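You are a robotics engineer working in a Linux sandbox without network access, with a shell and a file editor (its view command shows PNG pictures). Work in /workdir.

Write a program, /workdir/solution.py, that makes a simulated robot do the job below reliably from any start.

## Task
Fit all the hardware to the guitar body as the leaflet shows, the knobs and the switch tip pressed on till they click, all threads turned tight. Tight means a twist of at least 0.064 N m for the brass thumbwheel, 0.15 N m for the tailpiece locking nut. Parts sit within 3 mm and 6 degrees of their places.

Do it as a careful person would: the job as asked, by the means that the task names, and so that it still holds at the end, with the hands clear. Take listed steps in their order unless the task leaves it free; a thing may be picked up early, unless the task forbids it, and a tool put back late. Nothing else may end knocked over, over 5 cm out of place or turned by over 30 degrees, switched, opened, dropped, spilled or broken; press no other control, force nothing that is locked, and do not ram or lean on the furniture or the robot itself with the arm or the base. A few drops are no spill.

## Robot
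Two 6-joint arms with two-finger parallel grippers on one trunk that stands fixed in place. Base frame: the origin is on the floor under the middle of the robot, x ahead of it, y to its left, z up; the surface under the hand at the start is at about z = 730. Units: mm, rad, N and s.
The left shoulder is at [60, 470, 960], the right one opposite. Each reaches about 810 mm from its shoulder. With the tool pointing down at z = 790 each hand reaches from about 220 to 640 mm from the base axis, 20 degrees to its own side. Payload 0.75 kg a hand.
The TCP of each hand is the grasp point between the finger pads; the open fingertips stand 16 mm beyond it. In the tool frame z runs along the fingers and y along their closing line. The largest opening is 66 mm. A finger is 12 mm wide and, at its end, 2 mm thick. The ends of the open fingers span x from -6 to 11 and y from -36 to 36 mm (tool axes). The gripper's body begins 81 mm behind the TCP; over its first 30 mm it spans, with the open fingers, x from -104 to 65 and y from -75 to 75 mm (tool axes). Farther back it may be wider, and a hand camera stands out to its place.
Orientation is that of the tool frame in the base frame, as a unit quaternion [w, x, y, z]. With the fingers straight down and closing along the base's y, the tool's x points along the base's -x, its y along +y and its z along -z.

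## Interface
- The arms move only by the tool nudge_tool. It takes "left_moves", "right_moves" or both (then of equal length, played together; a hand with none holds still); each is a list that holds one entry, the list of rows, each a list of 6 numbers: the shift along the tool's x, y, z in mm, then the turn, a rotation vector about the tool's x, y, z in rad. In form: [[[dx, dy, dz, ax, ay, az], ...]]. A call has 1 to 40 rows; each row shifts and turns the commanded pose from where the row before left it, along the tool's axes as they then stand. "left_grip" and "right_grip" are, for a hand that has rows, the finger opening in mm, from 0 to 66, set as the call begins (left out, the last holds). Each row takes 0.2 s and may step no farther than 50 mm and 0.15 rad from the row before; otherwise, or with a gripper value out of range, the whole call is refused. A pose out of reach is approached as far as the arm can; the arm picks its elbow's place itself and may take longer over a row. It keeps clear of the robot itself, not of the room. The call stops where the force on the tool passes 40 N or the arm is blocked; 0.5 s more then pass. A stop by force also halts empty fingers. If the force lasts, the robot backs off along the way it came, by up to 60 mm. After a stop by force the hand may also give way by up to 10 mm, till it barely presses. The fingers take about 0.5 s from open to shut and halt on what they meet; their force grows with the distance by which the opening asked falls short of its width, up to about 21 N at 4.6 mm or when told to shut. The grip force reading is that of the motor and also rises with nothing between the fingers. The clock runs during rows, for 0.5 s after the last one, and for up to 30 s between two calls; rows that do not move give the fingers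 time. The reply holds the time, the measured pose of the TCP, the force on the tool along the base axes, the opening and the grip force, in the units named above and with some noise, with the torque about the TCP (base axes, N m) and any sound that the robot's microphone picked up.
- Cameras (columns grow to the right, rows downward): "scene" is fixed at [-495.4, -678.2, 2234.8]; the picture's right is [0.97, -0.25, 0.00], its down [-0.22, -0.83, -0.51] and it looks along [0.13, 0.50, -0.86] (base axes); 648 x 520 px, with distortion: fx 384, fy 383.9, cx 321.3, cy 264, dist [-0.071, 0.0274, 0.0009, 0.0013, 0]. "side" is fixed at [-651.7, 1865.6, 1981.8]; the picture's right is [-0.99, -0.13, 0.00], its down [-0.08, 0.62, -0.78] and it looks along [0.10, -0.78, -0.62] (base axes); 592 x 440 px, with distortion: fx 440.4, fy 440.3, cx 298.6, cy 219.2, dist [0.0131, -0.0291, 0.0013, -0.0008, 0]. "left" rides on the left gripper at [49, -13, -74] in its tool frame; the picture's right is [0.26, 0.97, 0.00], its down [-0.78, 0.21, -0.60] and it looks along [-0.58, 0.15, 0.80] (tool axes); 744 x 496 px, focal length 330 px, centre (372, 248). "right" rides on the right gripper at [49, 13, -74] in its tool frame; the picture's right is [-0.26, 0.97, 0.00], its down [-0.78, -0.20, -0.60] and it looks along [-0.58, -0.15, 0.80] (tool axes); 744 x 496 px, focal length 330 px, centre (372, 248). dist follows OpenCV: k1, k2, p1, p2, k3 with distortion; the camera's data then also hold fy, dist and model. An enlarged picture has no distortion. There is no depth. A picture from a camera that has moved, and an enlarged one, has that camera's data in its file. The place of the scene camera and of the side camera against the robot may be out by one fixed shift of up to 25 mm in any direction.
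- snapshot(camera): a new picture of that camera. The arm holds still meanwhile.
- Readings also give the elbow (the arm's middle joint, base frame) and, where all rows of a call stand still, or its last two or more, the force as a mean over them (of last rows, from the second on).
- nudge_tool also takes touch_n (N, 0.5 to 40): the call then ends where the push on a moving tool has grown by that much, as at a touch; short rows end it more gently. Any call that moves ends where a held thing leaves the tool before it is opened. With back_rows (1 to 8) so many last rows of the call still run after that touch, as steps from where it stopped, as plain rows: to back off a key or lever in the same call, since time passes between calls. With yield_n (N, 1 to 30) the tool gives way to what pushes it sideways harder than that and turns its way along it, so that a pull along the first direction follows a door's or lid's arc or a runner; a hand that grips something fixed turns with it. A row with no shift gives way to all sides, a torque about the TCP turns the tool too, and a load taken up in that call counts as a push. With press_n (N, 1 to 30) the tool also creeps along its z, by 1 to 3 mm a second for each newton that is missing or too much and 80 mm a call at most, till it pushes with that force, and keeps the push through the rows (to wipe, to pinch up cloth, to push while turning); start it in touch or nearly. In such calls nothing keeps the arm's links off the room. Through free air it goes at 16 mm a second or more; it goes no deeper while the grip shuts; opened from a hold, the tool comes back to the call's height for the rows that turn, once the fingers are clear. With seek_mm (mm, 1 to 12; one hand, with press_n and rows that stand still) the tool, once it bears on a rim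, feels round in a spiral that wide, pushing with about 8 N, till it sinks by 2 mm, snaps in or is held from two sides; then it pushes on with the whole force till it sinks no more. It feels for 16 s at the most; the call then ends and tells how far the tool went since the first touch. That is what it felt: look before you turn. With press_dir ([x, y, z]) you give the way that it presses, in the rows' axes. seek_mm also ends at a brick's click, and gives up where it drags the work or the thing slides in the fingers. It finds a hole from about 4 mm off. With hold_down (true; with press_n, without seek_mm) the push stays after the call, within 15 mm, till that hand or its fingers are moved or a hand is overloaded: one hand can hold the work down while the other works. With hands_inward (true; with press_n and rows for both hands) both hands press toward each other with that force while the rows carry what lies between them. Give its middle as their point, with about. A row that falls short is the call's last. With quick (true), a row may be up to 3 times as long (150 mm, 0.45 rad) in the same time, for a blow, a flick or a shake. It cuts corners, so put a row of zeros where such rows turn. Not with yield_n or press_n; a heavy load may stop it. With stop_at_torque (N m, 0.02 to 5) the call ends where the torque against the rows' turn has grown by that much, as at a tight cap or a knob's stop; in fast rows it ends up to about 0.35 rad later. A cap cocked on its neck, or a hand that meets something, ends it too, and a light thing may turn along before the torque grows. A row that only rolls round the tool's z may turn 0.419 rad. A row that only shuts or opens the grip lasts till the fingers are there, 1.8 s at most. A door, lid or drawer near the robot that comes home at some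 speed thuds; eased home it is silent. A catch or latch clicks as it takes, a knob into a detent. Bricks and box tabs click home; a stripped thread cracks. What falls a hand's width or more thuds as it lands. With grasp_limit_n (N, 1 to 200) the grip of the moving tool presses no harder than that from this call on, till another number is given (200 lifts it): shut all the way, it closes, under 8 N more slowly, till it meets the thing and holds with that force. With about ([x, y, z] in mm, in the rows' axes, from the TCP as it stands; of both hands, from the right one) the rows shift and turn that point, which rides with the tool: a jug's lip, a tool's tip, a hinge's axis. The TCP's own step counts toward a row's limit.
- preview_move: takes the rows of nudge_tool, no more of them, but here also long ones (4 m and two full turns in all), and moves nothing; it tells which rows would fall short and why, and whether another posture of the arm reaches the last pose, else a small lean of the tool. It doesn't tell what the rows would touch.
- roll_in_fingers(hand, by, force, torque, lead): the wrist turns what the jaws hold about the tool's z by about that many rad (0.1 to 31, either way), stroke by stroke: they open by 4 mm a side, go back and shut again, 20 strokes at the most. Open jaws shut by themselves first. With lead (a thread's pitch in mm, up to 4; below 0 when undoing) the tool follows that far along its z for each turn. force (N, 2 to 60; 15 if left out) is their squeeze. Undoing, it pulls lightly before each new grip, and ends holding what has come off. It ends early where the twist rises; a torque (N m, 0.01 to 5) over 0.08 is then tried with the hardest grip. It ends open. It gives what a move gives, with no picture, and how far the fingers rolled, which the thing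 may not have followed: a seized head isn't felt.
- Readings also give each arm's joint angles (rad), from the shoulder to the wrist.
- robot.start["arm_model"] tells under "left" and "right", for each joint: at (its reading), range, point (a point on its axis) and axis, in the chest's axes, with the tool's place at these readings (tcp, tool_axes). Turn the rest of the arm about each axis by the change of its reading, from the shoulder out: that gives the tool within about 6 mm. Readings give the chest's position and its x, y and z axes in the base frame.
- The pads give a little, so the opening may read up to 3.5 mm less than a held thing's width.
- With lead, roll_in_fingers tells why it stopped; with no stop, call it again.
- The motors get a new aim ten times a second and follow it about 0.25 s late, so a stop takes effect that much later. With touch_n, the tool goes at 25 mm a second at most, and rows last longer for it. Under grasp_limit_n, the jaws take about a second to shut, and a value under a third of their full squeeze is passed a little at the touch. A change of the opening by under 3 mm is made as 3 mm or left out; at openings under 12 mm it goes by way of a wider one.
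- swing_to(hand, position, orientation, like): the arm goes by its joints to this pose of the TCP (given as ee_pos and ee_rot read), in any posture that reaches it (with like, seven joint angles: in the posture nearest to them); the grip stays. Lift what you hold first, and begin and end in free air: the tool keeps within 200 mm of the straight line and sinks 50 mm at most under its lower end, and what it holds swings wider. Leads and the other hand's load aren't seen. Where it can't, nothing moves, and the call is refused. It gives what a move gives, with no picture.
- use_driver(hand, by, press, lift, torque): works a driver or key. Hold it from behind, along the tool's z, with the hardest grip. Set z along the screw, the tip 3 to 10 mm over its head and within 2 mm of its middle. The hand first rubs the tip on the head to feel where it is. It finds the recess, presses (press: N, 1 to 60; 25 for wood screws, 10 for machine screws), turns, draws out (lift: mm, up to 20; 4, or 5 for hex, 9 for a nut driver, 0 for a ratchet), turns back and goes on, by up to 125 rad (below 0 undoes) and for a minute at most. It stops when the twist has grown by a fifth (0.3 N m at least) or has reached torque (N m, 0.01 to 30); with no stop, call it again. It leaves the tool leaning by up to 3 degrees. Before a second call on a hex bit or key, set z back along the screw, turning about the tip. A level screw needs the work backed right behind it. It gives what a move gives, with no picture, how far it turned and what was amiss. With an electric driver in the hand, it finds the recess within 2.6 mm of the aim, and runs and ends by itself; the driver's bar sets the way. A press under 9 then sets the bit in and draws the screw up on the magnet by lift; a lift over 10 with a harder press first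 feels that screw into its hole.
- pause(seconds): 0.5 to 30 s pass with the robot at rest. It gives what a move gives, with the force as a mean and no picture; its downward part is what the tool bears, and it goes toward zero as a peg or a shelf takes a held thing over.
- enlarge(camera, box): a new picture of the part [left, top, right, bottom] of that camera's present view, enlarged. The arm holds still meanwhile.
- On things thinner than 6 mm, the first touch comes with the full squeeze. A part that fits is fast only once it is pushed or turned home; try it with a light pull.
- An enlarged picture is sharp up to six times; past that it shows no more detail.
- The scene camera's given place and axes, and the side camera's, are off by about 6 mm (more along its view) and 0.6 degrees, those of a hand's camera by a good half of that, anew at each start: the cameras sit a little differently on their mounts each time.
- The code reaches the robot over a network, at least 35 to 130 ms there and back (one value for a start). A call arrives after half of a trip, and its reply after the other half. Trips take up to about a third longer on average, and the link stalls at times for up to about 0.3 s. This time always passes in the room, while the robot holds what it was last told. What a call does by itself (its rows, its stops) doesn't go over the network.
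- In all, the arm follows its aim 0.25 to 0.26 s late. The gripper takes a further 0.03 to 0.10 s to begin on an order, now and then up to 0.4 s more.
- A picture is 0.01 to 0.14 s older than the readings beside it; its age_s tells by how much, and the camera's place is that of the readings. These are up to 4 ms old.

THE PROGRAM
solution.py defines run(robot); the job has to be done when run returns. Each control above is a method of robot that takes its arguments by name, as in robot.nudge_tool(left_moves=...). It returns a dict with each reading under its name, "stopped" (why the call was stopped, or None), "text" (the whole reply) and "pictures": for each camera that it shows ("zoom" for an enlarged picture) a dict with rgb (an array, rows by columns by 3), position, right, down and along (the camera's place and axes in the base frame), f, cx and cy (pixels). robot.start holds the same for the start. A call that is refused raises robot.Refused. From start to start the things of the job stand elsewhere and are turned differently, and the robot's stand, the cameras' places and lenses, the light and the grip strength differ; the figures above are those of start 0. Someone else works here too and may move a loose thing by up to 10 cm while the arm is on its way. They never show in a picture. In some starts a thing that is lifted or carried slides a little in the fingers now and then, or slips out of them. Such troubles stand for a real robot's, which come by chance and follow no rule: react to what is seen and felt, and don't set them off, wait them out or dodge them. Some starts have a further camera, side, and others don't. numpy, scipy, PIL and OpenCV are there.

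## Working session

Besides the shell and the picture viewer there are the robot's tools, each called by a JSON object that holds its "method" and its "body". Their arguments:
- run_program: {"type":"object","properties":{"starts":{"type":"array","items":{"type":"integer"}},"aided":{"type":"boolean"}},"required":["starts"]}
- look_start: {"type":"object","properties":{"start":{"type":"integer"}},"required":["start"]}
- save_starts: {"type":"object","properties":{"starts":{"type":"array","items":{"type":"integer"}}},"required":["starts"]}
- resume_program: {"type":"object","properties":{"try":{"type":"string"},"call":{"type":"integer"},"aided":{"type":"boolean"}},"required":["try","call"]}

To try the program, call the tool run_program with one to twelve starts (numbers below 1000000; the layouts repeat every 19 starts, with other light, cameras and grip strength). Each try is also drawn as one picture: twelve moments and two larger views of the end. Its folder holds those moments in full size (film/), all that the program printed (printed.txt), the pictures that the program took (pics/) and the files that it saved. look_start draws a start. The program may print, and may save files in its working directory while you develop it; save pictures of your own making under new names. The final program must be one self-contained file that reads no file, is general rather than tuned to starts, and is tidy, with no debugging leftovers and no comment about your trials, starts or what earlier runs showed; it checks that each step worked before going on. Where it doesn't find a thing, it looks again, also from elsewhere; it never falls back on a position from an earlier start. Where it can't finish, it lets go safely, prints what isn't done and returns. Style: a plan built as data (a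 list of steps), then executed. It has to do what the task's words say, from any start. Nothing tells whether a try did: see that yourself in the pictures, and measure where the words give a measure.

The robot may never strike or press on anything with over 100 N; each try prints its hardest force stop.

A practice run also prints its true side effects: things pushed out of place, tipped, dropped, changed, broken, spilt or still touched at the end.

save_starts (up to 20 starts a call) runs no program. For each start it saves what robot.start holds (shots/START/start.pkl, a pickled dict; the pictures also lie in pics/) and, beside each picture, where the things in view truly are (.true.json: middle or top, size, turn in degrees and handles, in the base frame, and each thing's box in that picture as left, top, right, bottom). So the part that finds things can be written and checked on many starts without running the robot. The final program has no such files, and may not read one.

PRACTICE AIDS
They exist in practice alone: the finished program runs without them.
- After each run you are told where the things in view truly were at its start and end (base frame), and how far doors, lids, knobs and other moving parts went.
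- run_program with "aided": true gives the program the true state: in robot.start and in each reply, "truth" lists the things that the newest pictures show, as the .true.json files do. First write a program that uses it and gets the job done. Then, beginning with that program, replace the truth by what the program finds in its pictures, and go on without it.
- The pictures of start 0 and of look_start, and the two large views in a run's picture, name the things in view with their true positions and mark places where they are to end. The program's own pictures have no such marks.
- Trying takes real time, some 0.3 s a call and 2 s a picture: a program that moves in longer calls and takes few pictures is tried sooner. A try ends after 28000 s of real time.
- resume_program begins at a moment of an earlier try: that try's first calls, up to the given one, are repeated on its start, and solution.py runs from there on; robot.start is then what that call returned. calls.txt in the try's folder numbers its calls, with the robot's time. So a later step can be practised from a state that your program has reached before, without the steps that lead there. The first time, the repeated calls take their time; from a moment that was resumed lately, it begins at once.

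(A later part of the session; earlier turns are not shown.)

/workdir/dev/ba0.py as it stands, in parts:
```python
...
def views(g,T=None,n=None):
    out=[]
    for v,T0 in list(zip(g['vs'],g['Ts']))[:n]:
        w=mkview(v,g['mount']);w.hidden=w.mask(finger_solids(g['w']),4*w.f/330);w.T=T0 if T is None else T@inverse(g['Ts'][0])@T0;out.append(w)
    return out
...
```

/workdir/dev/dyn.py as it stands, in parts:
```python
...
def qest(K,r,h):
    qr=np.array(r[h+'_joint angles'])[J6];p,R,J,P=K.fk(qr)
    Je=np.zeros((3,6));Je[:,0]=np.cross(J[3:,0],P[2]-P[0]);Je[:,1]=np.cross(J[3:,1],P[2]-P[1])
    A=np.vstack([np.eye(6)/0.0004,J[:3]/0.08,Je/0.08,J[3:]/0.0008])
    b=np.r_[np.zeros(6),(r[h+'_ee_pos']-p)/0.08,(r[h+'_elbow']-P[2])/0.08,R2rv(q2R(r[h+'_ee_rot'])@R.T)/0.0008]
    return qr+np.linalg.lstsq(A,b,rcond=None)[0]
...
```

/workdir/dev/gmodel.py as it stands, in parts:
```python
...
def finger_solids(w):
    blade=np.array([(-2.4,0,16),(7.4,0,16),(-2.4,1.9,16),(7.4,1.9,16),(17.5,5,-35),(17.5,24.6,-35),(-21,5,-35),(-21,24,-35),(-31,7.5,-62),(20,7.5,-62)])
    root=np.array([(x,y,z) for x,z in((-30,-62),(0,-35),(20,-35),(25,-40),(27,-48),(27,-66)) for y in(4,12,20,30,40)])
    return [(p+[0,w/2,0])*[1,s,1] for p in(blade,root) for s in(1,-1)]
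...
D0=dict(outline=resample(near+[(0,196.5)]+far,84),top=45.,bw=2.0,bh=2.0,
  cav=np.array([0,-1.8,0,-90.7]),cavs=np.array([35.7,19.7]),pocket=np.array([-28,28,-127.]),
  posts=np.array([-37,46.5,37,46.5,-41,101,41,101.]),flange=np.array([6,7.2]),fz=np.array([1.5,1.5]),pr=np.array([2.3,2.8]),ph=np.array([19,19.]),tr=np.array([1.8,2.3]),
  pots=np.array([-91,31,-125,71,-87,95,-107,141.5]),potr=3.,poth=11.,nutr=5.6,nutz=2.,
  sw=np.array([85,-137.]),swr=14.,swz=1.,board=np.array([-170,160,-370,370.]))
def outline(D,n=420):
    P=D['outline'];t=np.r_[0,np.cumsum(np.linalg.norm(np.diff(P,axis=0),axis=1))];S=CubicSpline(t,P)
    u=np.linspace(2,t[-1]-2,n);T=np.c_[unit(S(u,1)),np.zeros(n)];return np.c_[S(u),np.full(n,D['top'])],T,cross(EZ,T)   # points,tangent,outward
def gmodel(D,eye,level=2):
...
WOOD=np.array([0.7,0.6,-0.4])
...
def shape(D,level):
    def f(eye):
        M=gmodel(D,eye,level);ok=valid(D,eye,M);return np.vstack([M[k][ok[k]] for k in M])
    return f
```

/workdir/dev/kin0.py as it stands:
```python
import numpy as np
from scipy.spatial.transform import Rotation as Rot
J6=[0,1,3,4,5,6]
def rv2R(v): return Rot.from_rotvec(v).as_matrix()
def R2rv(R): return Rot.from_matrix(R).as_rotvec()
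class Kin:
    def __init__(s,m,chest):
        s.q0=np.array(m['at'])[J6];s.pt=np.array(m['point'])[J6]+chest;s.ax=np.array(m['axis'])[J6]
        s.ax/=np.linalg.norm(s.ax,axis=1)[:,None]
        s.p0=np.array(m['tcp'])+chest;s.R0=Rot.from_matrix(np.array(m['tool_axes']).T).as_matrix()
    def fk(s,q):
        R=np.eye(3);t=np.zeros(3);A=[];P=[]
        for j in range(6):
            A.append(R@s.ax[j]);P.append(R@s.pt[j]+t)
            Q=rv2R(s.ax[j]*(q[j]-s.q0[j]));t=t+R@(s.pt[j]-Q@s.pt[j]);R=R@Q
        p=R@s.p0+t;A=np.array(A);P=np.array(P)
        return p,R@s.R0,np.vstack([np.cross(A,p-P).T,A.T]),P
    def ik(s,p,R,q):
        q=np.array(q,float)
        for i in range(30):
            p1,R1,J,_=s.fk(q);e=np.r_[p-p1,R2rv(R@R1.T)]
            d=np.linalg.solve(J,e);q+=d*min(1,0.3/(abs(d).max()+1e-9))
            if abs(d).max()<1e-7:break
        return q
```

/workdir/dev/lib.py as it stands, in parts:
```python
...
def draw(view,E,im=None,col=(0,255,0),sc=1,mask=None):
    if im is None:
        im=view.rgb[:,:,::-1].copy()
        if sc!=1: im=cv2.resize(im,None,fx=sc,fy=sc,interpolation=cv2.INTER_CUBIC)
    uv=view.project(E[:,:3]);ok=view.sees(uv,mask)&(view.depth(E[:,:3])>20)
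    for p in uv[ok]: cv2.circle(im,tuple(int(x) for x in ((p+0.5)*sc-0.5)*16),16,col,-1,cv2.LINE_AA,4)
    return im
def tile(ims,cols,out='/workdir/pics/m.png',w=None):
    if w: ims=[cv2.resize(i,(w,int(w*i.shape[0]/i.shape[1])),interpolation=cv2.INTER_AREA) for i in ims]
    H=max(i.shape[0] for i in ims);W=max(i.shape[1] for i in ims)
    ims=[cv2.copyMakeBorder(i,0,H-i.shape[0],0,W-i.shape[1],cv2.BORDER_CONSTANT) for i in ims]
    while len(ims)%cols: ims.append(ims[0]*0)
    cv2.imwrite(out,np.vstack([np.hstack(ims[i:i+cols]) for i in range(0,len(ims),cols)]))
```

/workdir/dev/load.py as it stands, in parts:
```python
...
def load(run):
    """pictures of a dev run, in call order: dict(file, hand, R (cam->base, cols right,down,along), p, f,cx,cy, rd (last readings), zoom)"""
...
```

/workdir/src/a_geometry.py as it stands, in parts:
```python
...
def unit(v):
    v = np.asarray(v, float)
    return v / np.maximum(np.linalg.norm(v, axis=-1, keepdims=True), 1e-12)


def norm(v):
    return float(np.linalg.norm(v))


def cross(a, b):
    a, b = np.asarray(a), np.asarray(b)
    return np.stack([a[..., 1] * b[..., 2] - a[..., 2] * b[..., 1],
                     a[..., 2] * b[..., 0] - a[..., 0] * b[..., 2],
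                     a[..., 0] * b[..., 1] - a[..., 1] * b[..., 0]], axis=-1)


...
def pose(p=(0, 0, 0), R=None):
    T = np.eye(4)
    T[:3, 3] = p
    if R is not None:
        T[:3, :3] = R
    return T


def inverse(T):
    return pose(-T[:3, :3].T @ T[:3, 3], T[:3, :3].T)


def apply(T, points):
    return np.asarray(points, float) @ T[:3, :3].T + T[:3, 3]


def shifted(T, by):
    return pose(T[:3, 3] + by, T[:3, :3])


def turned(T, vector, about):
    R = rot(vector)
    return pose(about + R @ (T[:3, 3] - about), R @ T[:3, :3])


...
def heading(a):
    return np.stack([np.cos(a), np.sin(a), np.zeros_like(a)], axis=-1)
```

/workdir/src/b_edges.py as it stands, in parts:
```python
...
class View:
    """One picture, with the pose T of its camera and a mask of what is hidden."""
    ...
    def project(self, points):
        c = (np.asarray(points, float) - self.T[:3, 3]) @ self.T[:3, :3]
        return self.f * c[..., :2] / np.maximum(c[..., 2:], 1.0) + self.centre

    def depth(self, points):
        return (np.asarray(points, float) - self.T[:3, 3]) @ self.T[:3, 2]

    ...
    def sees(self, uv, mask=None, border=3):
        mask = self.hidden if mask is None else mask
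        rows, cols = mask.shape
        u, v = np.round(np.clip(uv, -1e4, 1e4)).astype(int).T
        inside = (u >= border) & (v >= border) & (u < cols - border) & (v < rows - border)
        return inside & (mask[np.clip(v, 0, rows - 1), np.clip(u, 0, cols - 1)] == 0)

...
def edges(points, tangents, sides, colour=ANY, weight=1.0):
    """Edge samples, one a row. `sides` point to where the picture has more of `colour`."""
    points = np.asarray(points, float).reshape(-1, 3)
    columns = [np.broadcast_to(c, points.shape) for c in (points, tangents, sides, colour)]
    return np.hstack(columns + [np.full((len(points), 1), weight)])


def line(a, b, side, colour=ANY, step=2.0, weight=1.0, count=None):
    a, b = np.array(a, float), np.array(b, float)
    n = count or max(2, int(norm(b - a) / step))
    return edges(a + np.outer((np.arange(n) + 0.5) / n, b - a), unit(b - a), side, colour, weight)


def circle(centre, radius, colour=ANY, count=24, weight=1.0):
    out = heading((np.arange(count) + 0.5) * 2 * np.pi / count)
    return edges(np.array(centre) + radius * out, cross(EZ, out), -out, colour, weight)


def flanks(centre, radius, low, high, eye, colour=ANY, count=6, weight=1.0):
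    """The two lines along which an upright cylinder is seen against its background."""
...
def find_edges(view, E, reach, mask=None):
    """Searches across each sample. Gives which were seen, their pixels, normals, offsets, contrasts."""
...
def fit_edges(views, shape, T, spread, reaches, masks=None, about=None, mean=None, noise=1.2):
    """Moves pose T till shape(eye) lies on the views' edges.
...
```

View /workdir/pics/m.png

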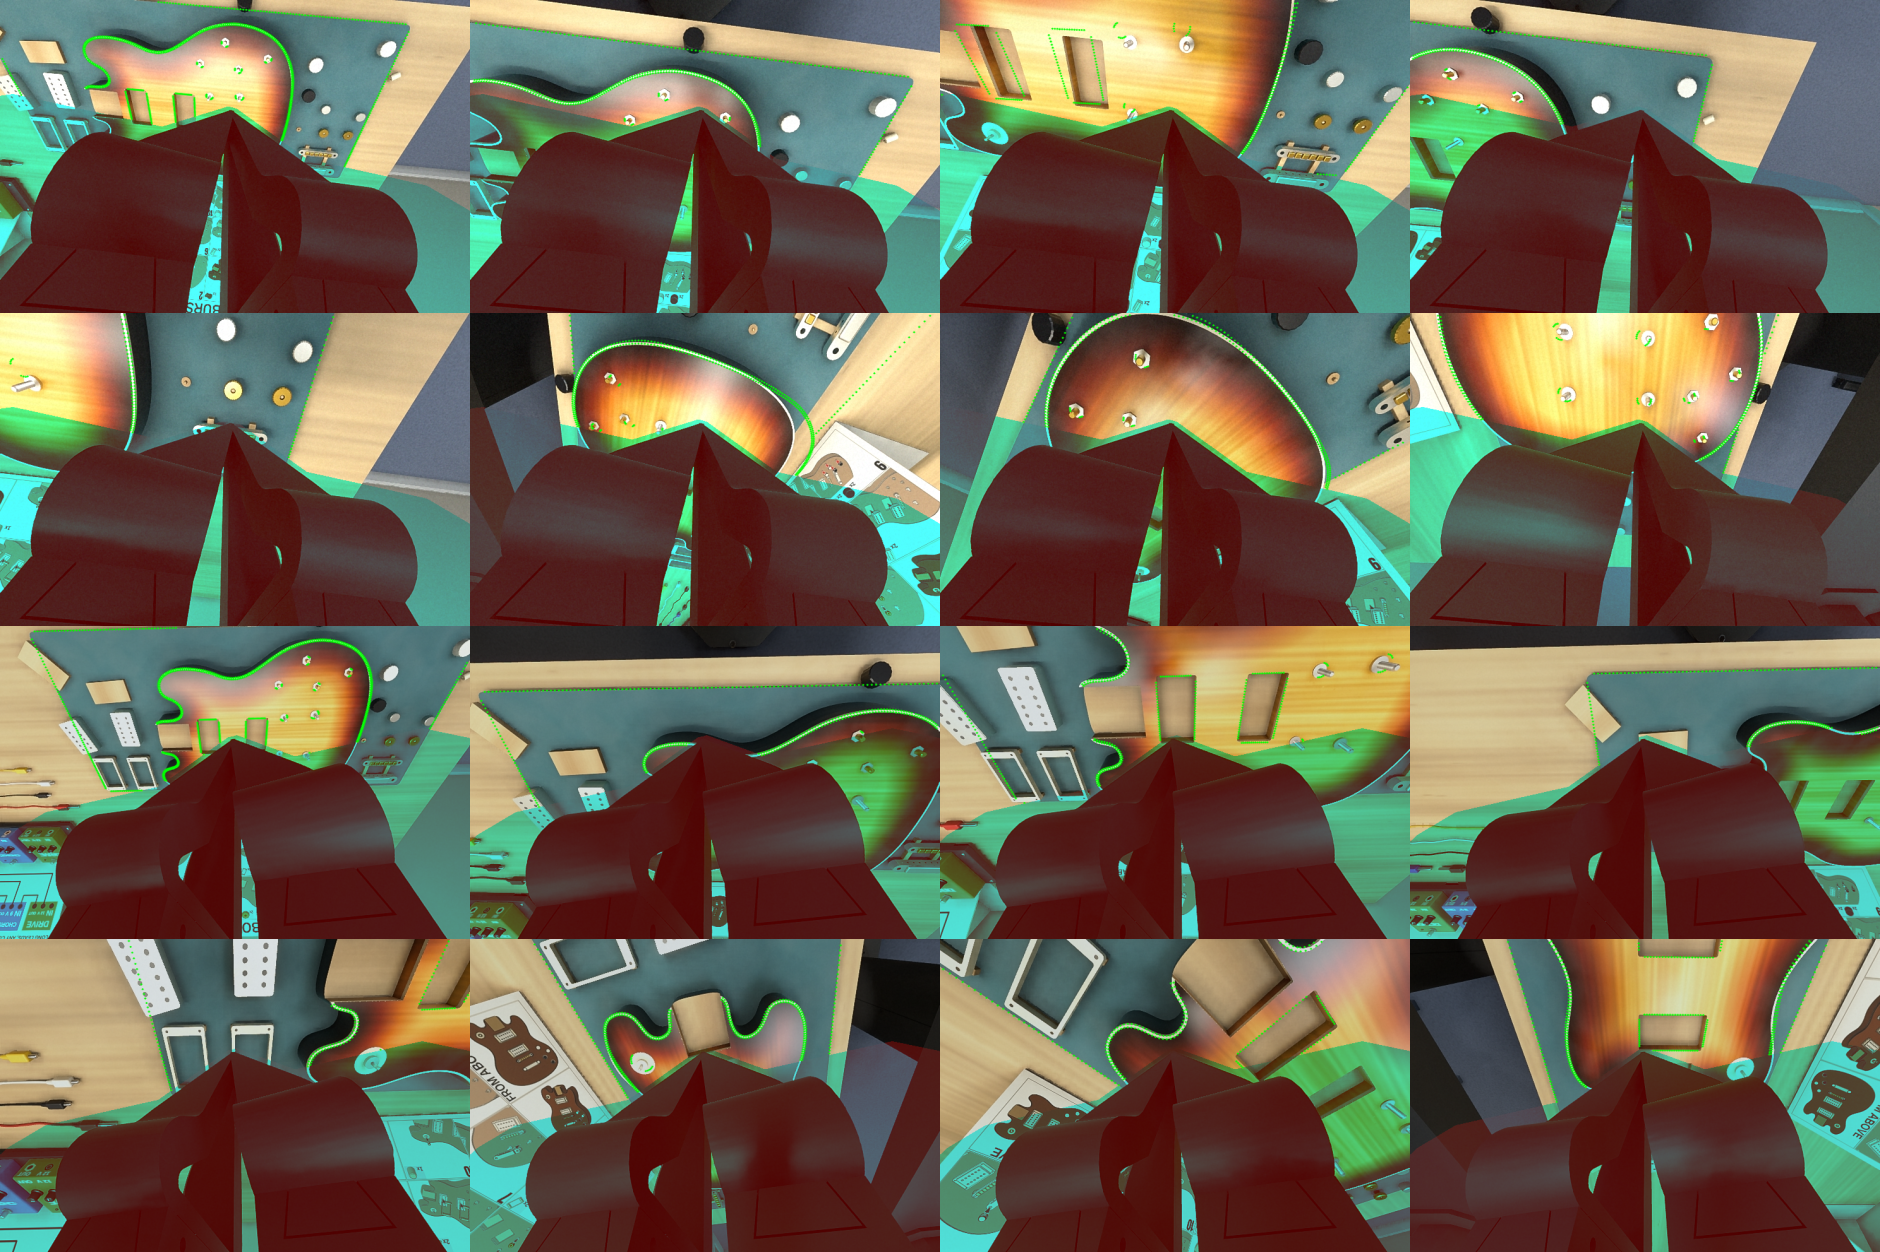

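View /workdir/start0/pics/000_scene.png

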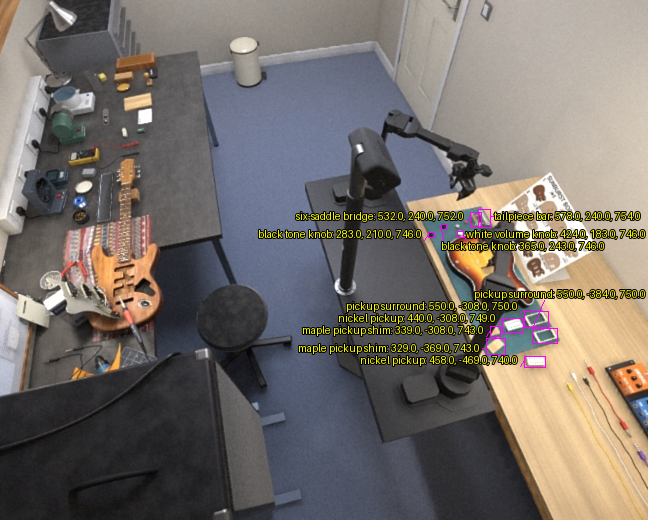

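```bash
cd /workdir; python3 - <<'E'
import re
s=open('dev/gmodel.py').read()
s=s.replace("for y in(4,12,20,30,40)])","for y in(4,25)])")
open('dev/gmodel.py','w').write(s)
E
cat > dev/ba1.py <<'E'
from ba0 import *
from kin0 import Kin,J6
from dyn import qest
np.set_printoptions(precision=2,suppress=True,linewidth=200)
G=pickle.load(open('/workdir/dev/G0.pkl','rb'))
for g in G:
    g['K']=Kin(g['model'],np.array([0,0,960.]));g['q']=qest(g['K'],g['rd'],g['h'])
def camT(g,th):
    q=g['q'];p,R,J,P=g['K'].fk(q)
    # levers for gravity-like terms
    lev=np.array([np.cross(J[3:,j],(p+P[4])/2-P[j])[2] for j in range(6)])/300
    p,R,J,P=g['K'].fk(q+th[:6]+th[6:12]*lev)
    return shifted(pose(p,R)@g['mount']@pose(th[12:15]*0,rot(th[12:15])),-O+th[15:18])
SG=np.r_[[.02,.02,.02,.05,.05,.05],[1e-4,.01,.01,.01,.01,1e-4],[.005]*3,[3,3,3]]
def fitth(gs):
    th=np.zeros(18)
    for it in range(6):
        H=np.diag(SG**-2);b=-H@th
        for g in gs:
            T=camT(g,th);J=np.array([gap(T,camT(g,th+1e-5*e))/1e-5 for e in np.eye(18)]).T
            W=np.linalg.inv(g['cov']*9+np.diag([1.5,1.5,1.5,.005,.005,.005])**2);e=gap(T,g['T']);W=W/(1+(e@W@e/12 if it>1 else 0))
            H+=J.T@W@J;b+=J.T@W@e
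        th=th+np.linalg.solve(H,b)
    return th,np.linalg.inv(H)
if __name__=='__main__':
  D=D0;ims=[]
  for key in sorted({(g['run'],g['h']) for g in G}):
    gs=[g for g in G if (g['run'],g['h'])==key]
    for g in gs: g['cov']=np.diag([3,3,3,.01,.01,.01])**2;g['ok']=g['sup']>0.8
    for rnd in range(3):
        th,C=fitth([g for g in gs if g['ok']])
        for g in gs:
            T=camT(g,th);J=np.array([gap(T,camT(g,th+1e-5*e))/1e-5 for e in np.eye(18)]).T
            v=views(g,T,1)[0];S=J@C@J.T+np.diag([2,2,2,.008,.008,.008])**2
            F=fit_edges([v],shape(D,1),np.eye(4),np.linalg.inv(S),(16,10,6,4,3),about=T[:3,3])
            g['T']=inverse(F.T)@T;g['cov']=F.cov;g['sup']=F.support;g['ok']=F.support>0.55 and F.count>100
    print(key,'dq deg',np.degrees(th[:6]),'flex',np.degrees(th[7:11]),'cam',np.degrees(th[12:15]),th[15:])
    print('   ',' '.join('%d:%.2f'%(g['g'],g['sup']) for g in gs))
    for g in gs: g['th']=th
  pickle.dump(G,open('/workdir/dev/G1.pkl','wb'))
E
cd dev; time python3 ba1.py
```

```text
('006_start6', 'left') dq deg [-0.59 -0.12  0.1   0.87  1.28  0.42] flex [ 0.1 -0.   0.  -0. ] cam [ 0.17 -0.06 -0.05] [ 2.31 -1.15  1.53]
    0:0.69 1:0.65 2:0.63 3:0.56 4:0.67 5:0.77 6:0.87 7:0.61
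('006_start6', 'right') dq deg [ 1.49 -0.21  0.23 -3.74 -0.82 -3.1 ] flex [ 0.09 -0.06 -0.    0.  ] cam [-0.04  0.1   0.11] [-2.76 -1.29 -0.74]
    8:0.65 9:0.65 10:0.57 11:0.70 12:0.78 13:0.62 14:0.74
('007_start11', 'left') dq deg [-0.7  -0.35  0.42  3.14 -1.72  3.67] flex [ 0.28 -0.11  0.04 -0.07] cam [0.11 0.12 0.02] [-2.44  1.81 -2.99]
    1:0.66 2:1.00 3:0.56 4:0.62 5:0.72 6:0.61 8:0.81
('007_start11', 'right') dq deg [-0.09 -0.43  0.06  0.21 -0.51  0.17] flex [-0.03 -0.16 -0.01 -0.03] cam [0.17 0.04 0.08] [-1.38 -0.68 -1.03]
    15:0.56 16:0.72 17:0.77 18:0.69 19:0.82 20:0.65 22:0.64 28:0.79 29:0.78 30:0.77 31:0.77 32:0.78 33:0.77 34:0.78 35:0.78 36:0.78 37:0.75 38:0.77 39:0.77 40:0.77 41:0.78 42:0.79
('007_start15', 'left') dq deg [-0.02  0.2  -0.65  0.45  0.52  0.12] flex [ 0.28 -0.02 -0.   -0.09] cam [ 0.21 -0.01 -0.03] [-0.82  0.43 -0.97]
    1:0.63 2:1.00 3:0.66 4:0.63 5:0.70 6:0.56 8:0.82
('007_start15', 'right') dq deg [ 0.27 -0.06  0.13 -1.82  0.4   0.29] flex [ 0.05 -0.01 -0.03  0.01] cam [0.16 0.14 0.14] [0.15 2.21 0.68]
    15:0.54 16:0.76 17:0.76 18:0.71 19:0.94 20:0.66 22:0.83 28:0.79 29:0.77 30:0.75 31:0.78 32:0.78 33:0.80 34:0.79 35:0.80 36:0.80 37:0.76 38:0.80 39:0.77 40:0.79 41:0.79 42:0.78
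('008_start11', 'left') dq deg [-0.82 -1.31  0.47  3.44 -1.89  3.35] flex [-0.23 -0.18  0.01 -0.02] cam [ 0.26 -0.04 -0.12] [-2.76  1.53  0.55]
    0:0.90 1:0.94 2:0.84 3:0.91 4:0.85 5:0.59 6:0.70 7:0.85
('008_start11', 'right') dq deg [ 0.06 -0.47  0.25 -0.05 -0.97  0.44] flex [-0.1  -0.15  0.   -0.02] cam [0.03 0.04 0.  ] [-3.13 -0.84 -0.11]
    8:0.91 9:0.92 10:0.86 11:0.91 12:0.66 13:0.85 14:0.89 15:0.71
('008_start12', 'left') dq deg [ 0.77 -0.01 -0.15 -2.33  0.12 -0.68] flex [-0.13  0.04  0.01  0.01] cam [ 0.03 -0.02  0.07] [ 0.83 -1.89  1.84]
    0:0.87 1:0.80 2:0.73 3:0.79 4:0.85 5:0.66 6:0.74 7:0.83
('008_start12', 'right') dq deg [ 0.62 -0.21  0.19 -2.11 -0.07 -1.93] flex [ 0.02 -0.07 -0.    0.  ] cam [-0.02  0.02 -0.05] [-0.84  0.85  0.08]
    8:0.89 9:0.92 10:0.89 11:0.90 12:0.69 13:0.83 14:0.90 15:0.73
real	0m38.409s
user	0m38.099s
sys	0m0.284s
```

```bash
cd /workdir/dev; cat > crops.py <<'E'
from ba0 import *
def crops(G,P,r,n=6,size=230,over=None,runs=None,spread=True):
    c=[]
    for g in G:
        if runs and g['run'] not in runs: continue
        if g['g']>28: continue
        for k,(v,T0) in enumerate(zip(g['vs'],g['Ts'])):
            T=g['T']@inverse(g['Ts'][0])@T0;p=apply(inverse(T),P);uv=v['f']*p[:2]/p[2]+[v['cx'],v['cy']];m=v['f']/p[2]*r*0.7
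            if p[2]>20 and m<uv[0]<744-m and m<uv[1]<496-m: c.append((-v['f']/p[2],id(g),g,k))
    c.sort(key=lambda x:x[:2]);out=[];used=set()
    for _,i,g,k in c:
        if i in used: continue
        v=views(dict(g,vs=[g['vs'][0],g['vs'][k]],Ts=[g['Ts'][0],g['Ts'][k]]),g['T'])[1];uv=v.project(P)
        if not v.sees(uv[None])[0]: continue
        used.add(i)
        # upright virtual camera
        z=unit(P-v.T[:3,3]);x=unit(cross(z,EZ));R=np.c_[x,cross(z,x),z];f=size/2/r*norm(P-v.T[:3,3])
        w=View(dict(rgb=np.zeros((size,size,3),'u1'),f=f,cx=size/2,cy=size/2),pose(v.T[:3,3],R))
        U=np.dstack(np.meshgrid(np.arange(size),np.arange(size)));S=v.project(w.T[:3,3]+100*w.ray(U)).astype('f4')
        w.rgb=cv2.remap(v.rgb,S[...,0],S[...,1],cv2.INTER_CUBIC)
        im=draw(w,over(w.T[:3,3])) if over else w.rgb[:,:,::-1].copy()
        cv2.putText(im,'%s %d e%.0f %.1f'%(g['run'][2]+g['run'][9:],g['g'],np.degrees(np.arcsin(-z[2])),-_),(2,12),0,0.42,(255,255,0));out.append(im)
        if len(out)==n: break
    return out+[np.zeros((size,size,3),'u1')]*(n-len(out))
if __name__=='__main__':
    G=pickle.load(open('G1.pkl','rb'));ims=[]
    for P,r in(((-37,46.5,54),16),((-41,101,54),16),((-91,31,51),14),((85,-137,52),20),((0,-2,40),48)):
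        ims+=crops(G,np.array(P,float),r,7,size=250)
    tile(ims,7)
E
python3 crops.py
```

```text
(no output)
```

View /workdir/pics/m.png

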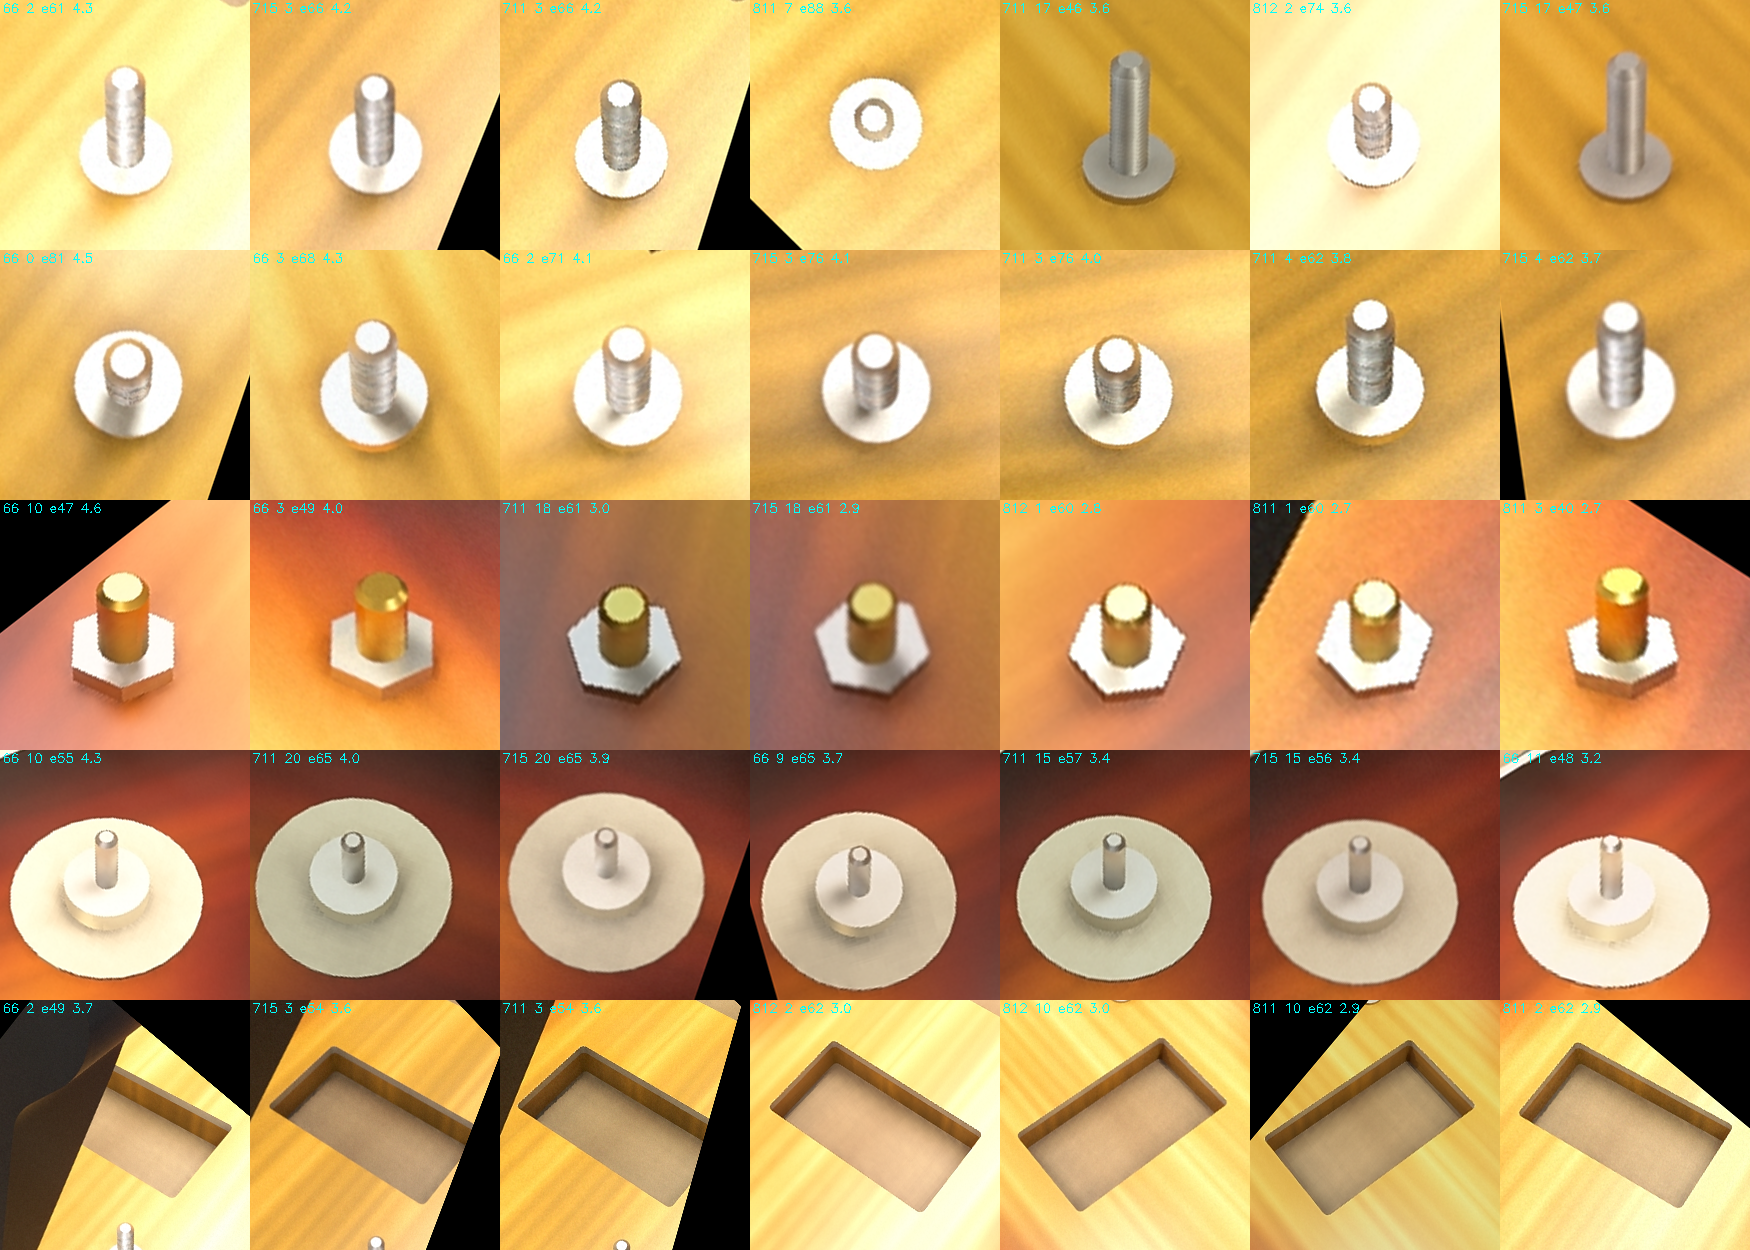

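```bash
cd /workdir/dev; cat > gm2.py <<'E'
from ba0 import *
import gmodel as gm
D1=dict(outline=D0['outline'],top=45.,bw=2.0,bh=2.0,cav=D0['cav'],cavs=D0['cavs'],floor=np.array([35.,19.,16.]),band=np.array([35,19,3.]),
  posts=D0['posts'],flange=np.array([6,7.]),fz=np.array([1.5,1.5]),pr=np.array([2.5,3.]),ph=np.array([19,19.]),tr=np.array([1.6,2.1]),
  pots=D0['pots'],pot=np.array([3,2.1,12.]),nut=np.array([5.6,2.]),sw=np.array([85,-137.]),plate=np.array([15,1.]),collar=np.array([7,5.]),lever=np.array([1.75,1.1,15.]),
  board=np.array([-170,160,-370,370.]))
def gmodel2(D,eye):
    P,T,N=outline(D);z=D['top'];out={};ok={}
    facing=((eye-P)*N).sum(1)>0
    out['in']=edges(P-N*D['bw']/2,T,N,LIGHT)
    out['out']=edges(P+N*D['bw']/2-np.outer(facing,EZ)*D['bh'],T,np.where(facing[:,None],EZ-0.3*N,-N),LIGHT)
    x0,x1,y0,y1=D['board'];c=8
    out['board']=np.vstack([line((x0,y0+c,0),(x0,y1-c,0),EX,TEAL,count=150),line((x1,y0+c,0),(x1,y1-c,0),-EX,TEAL,count=150),line((x0+c,y0,0),(x1-c,y0,0),EY,TEAL,count=70),line((x0+c,y1,0),(x1-c,y1,0),-EY,TEAL,count=70)])
    for key,(a,b,dz),col in(('cav',(*D['cavs'],0),WOOD),('floor',D['floor'],-LIGHT),('band',D['band'],ANY)):
        L=[]
        for x,y in D['cav'].reshape(2,2):
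            for s in(1,-1):
                L+=[line((x-a+4,y+s*b,z-dz),(x+a-4,y+s*b,z-dz),s*EY,col,count=24),line((x+s*a,y-b+4,z-dz),(x+s*a,y+b-4,z-dz),s*EX,col,count=14)]
        out[key]=np.vstack(L)
    PP=D['posts'].reshape(4,2);PO=D['pots'].reshape(4,2)
    out['flange']=np.vstack([circle((x,y,z+D['fz'][k//2]),D['flange'][k//2],BLUE) for k,(x,y) in enumerate(PP)])
    out['plate']=circle((*D['sw'],z+D['plate'][1]),D['plate'][0],LIGHT,count=36)
    out['collar']=circle((*D['sw'],z+D['collar'][1]),D['collar'][0],LIGHT,count=24)
    L=[]
    for x,y in PO:
        for k in range(6):
            o=heading(np.array(k*np.pi/3+np.pi/2));t=cross(EZ,o);m=np.array([x,y,z+D['nut'][1]])+o*D['nut'][0];L.append(line(m-2*t,m+2*t,-o,BLUE,count=3))
    out['nut']=np.vstack(L)
    out['post']=np.vstack([flanks(np.array([x,y]),D['pr'][k//2],z+10,z+17,eye,BLUE) for k,(x,y) in enumerate(PP)])
    out['shaft']=np.vstack([flanks(np.array([x,y]),D['pot'][0],z+3,z+8,eye,-BLUE) for x,y in PO])
    out['lever']=flanks(D['sw'],D['lever'][0],z+8,z+13,eye,-LIGHT)
    out['tip']=np.vstack([circle((x,y,z+D['ph'][k//2]),D['tr'][k//2],LIGHT,count=12) for k,(x,y) in enumerate(PP)])
    out['pot']=np.vstack([circle((x,y,z+D['pot'][2]),D['pot'][1],LIGHT,count=12) for x,y in PO])
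    out['ltip']=circle((*D['sw'],z+D['lever'][2]),D['lever'][1],LIGHT,count=12)
    return out
def valid2(D,eye,M,zoom):
    ok={k:np.ones(len(v),bool) for k,v in M.items()}
    B=M['board'][:,:3];poly=outline(D,120)[0][:,:2].astype('f4')
    for zz in(15,30,46):
        Q=B+(eye-B)*zz/eye[2]
        ok['board']&=np.array([cv2.pointPolygonTest(poly,(float(q[0]),float(q[1])),True)<-3 for q in Q])
    for k in('flange','plate','nut','collar'):
        E=M[k];d=unit((eye-E[:,:3])*[1,1,0]);f=(E[:,6:9]*d).sum(1);ok[k]=f<0.8
    for k in('floor','band'):
        E=M[k];d=unit(eye-E[:,:3]);Q=E[:,:3]+d/d[:,2:]*(D['top']-E[:,2:3]);c=np.repeat(D['cav'].reshape(2,2),len(E)//2,0)
        ok[k]=((d*E[:,6:9]).sum(1)<-0.3)&(abs(Q[:,:2]-c)<D['cavs']-0.5).all(1)
    for k in('post','shaft','lever','tip','pot','ltip','band','collar'):
        ok[k]&=zoom/np.linalg.norm(eye-M[k][:,:3],axis=1)>2.2
    for k in ('post','shaft','lever'): ok[k]&=unit(eye-M[k][:,:3])[:,2]<0.93
    return ok
def flat(D): return np.concatenate([np.ravel(D[k]) for k in D])
def unflat(x,D):
    o={};i=0
    for k in D:
        n=np.size(D[k]);o[k]=x[i:i+n].reshape(np.shape(D[k])) if np.ndim(D[k]) else float(x[i]);i+=n
    return o
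E
cat > ba2.py <<'E'
from gm2 import *
G=pickle.load(open('G1.pkl','rb'));G=[g for g in G if g['g']<=28 and not(g['run'].startswith('007') and g['g']==2)]
D=D1
if len(sys.argv)>1: D,G=pickle.load(open('D2.pkl','rb'))
names=[k for k in D for _ in range(np.size(D[k]))];n=len(names)
allE=lambda D,eye:np.vstack(list(gmodel2(D,eye).values()))
for it,reach in enumerate(eval(sys.argv[1]) if len(sys.argv)>1 else (5,4,3,3)):
    x=flat(D);eye0=np.array([0,0,400.]);E0=allE(D,eye0)[:,:3]
    dP=np.array([(allE(unflat(x+1e-3*e,D),eye0)[:,:3]-E0)/1e-3 for e in np.eye(n)],'f4');dP[abs(dP)>20]=0
    H=np.zeros((n,n));b=np.zeros(n);back=[];stat={}
    for g in G:
        vs=views(g,g['T']);eye=vs[0].T[:3,3];M=gmodel2(D,eye);E=np.vstack(list(M.values()));kind=np.concatenate([[k]*len(M[k]) for k in M])
        d=dP.copy()
        for i,k in enumerate(names):
            if k in('bh','pr','pot','lever'): e=np.zeros(n);e[i]=1e-3;d[i]=(allE(unflat(x+e,D),eye)[:,:3]-E[:,:3])/1e-3
        A=np.zeros((n+6,n+6));r=np.zeros(n+6)
        for v in vs:
            ok=valid2(D,eye,M,v.f);ok=np.flatnonzero(np.concatenate([ok[k] for k in M]))
            re=reach*(1 if v.f<400 else 1.5)
            idx,uv,nor,off,con=find_edges(v,E[ok],re);idx=ok[idx]
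            if not len(idx): continue
            P=E[idx,:3];push=np.c_[nor*v.f,-((uv-v.centre)*nor).sum(1)]@v.T[:3,:3].T/v.depth(P)[:,None]
            J=np.c_[np.einsum('pij,ij->ip',d[:,idx],push),push,cross(P-eye,push)]
            w=np.clip((con-3)/12,0,1)*np.clip(1-(off/re)**2,0,1)**2/(1+(off/(0.25*re))**2)*(0.3 if v.f<400 else 1)
            A+=J.T@(J*w[:,None]);r+=J.T@(w*off)
            if v.f>400:
              for k in set(kind[idx]): m=(kind[idx]==k);stat.setdefault(k,[]).extend(np.where(con[m]>6,off[m],9))
        A[n:,n:]+=np.diag(np.array([3,3,3,.01,.01,.01])**-2.);Ai=np.linalg.inv(A[n:,n:])
        H+=A[:n,:n]-A[:n,n:]@Ai@A[n:,:n];b+=r[:n]-A[:n,n:]@Ai@r[n:];back.append((Ai,A[n:,:n],r[n:],eye))
    pr=np.array([1e-0 if k!='board' else 0. for k in names]);H+=np.diag(pr)
    # outline moves only along normals
    P=D['outline'];t=unit(np.gradient(P,axis=0))
    for i in range(len(P)): H[2*i:2*i+2,2*i:2*i+2]+=1e3*np.outer(t[i],t[i])
    def con(terms,val,w=1e5):
        global H,b
        a=np.zeros(n)
        for k,j,c in terms: a[names.index(k)+j]=c
        H+=w*np.outer(a,a);b+=w*a*(val-a@x)
    con([('board',3,1),('board',2,-1)],740);con([('board',3,1),('board',2,1)],0);con([('cav',0,1),('cav',2,1),('posts',0,1),('posts',2,1),('posts',4,1),('posts',6,1)],0)
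    dx=np.linalg.solve(H,b);D=unflat(x+dx,D)
    for g,(Ai,B,r,eye) in zip(G,back):
        s=Ai@(r-B@dx);g['T']=inverse(shifted(turned(np.eye(4),s[3:],eye),s[:3]))@g['T'];g['cov']=Ai
    print(it,'step',abs(dx).max().round(2),' '.join('%s %.2f/%.2f'%(k,np.median(np.abs(v)),(np.abs(v)<1).mean()) for k,v in stat.items()),flush=True)
for k in D:
    if k!='outline': print(k,np.round(D[k],2))
pickle.dump((D,G),open('D2.pkl','wb'))
E
time python3 ba2.py
```

```text
0 step 3.48 cav 1.01/0.50 flange 1.09/0.46 out 1.79/0.32 nut 1.15/0.45 floor 1.97/0.22 in 1.73/0.32 board 1.04/0.49 pot 1.24/0.39 shaft 1.03/0.49 plate 5.27/0.09 band 2.79/0.18 tip 1.99/0.26 post 2.35/0.26 collar 6.93/0.06 ltip 4.20/0.11 lever 6.65/0.07
1 step 2.51 cav 0.31/0.85 flange 0.33/0.82 out 0.56/0.66 nut 0.29/0.88 floor 0.64/0.73 in 0.49/0.68 board 0.25/0.83 pot 0.37/0.78 shaft 0.28/0.90 plate 3.39/0.15 band 1.85/0.45 tip 0.94/0.52 post 1.05/0.47 collar 4.62/0.08 ltip 4.25/0.10 lever 3.77/0.19
2 step 1.17 cav 0.18/0.93 flange 0.17/0.94 out 0.23/0.89 nut 0.17/0.95 floor 0.25/0.79 in 0.19/0.90 board 0.14/0.86 pot 0.19/0.89 shaft 0.14/0.97 plate 1.73/0.33 band 0.44/0.62 tip 0.34/0.86 post 0.68/0.58 collar 2.31/0.17 ltip 2.39/0.25 lever 1.52/0.31
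3 step 0.31 cav 0.16/0.96 flange 0.15/0.95 out 0.16/0.97 nut 0.14/0.96 floor 0.24/0.81 in 0.13/0.98 board 0.12/0.87 pot 0.18/0.90 shaft 0.15/0.97 plate 0.98/0.51 band 0.26/0.73 tip 0.19/0.91 post 0.60/0.60 collar 1.26/0.37 ltip 1.87/0.26 lever 1.12/0.47
top 41.93
bw 2.16
bh 0.23
cav [  0.01  -0.03  -0.01 -90.02]
cavs [35.92 19.92]
floor [34.79 19.91 15.77]
band [37.62 20.13  4.28]
posts [-36.96  47.96  37.01  47.98 -41.02 101.95  40.97 101.96]
flange [6.09 7.09]
fz [1.59 3.11]
pr [2.47 2.98]
ph [20.53 22.16]
tr [1.51 2.  ]
pots [ -91.99   31.92 -126.     71.92  -88.01   95.95 -108.03  141.95]
pot [ 2.8   2.13 12.11]
nut [5.8  2.66]
sw [  87.96 -134.13]
plate [15.98  0.79]
collar [6.93 4.91]
lever [ 1.52 -0.29 14.35]
board [-169.98  159.84 -370.    370.  ]
real	1m4.216s
user	1m36.861s
sys	0m0.992s
```

```bash
cd /workdir/dev; python3 - <<'E'
import pickle,numpy as np
D,G=pickle.load(open('D2.pkl','rb'))
D['lever']=np.array([1.75,1.1,15.]);D['band']=np.array([35.5,19.5,3.]);D['floor']=np.array([35.3,19.3,16.]);D['sw']=np.array([88,-134.])
pickle.dump((D,G),open('D2.pkl','wb'))
E
time python3 ba2.py "(3,3,2.5,2.5)" | tail -22; cat > c2.py <<'E'
from gm2 import *
from crops import crops
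D,G=pickle.load(open('D2.pkl','rb'));ims=[]
def over(eye):
    M=gmodel2(D,eye);ok=valid2(D,eye,M,2000);return np.vstack([M[k][ok[k]] for k in M])
for P,r in(((-37,48,52),16),((-41,102,52),16),((-92,32,48),12),((88,-134,49),18),((28,12,35),22),((-28,12,35),22)):
    ims+=crops(G,np.array(P,float),r,6,size=290,over=over)
tile(ims,6)
E
python3 c2.py
```

```text
3 step 0.1 cav 0.15/0.97 board 0.11/0.90 floor 0.18/0.88 flange 0.14/0.96 nut 0.14/0.97 out 0.14/0.98 in 0.12/0.99 shaft 0.15/0.96 pot 0.18/0.92 plate 0.09/0.98 tip 0.18/0.91 post 0.48/0.61 band 0.11/0.98 lever 0.21/0.85 ltip 0.34/0.89 collar 0.12/0.90
top 41.95
bw 2.16
bh 0.19
cav [ -0.    -0.12  -0.01 -90.13]
cavs [35.93 19.92]
floor [34.58 19.89 15.74]
band [35.98 19.96  3.97]
posts [-36.98  47.86  37.02  47.88 -41.01 101.87  40.99 101.87]
flange [6.09 7.09]
fz [1.59 3.08]
pr [2.48 3.  ]
ph [20.53 22.15]
tr [1.51 2.  ]
pots [ -92.01   31.84 -126.02   71.84  -88.03   95.88 -108.05  141.87]
pot [ 2.8   2.13 12.13]
nut [5.8  2.66]
sw [  87.96 -134.1 ]
plate [16.05  0.93]
collar [7.01 5.05]
lever [ 1.8   0.97 16.93]
board [-170.01  159.92 -370.    370.  ]
real	0m58.342s
user	1m34.029s
sys	0m0.884s
```

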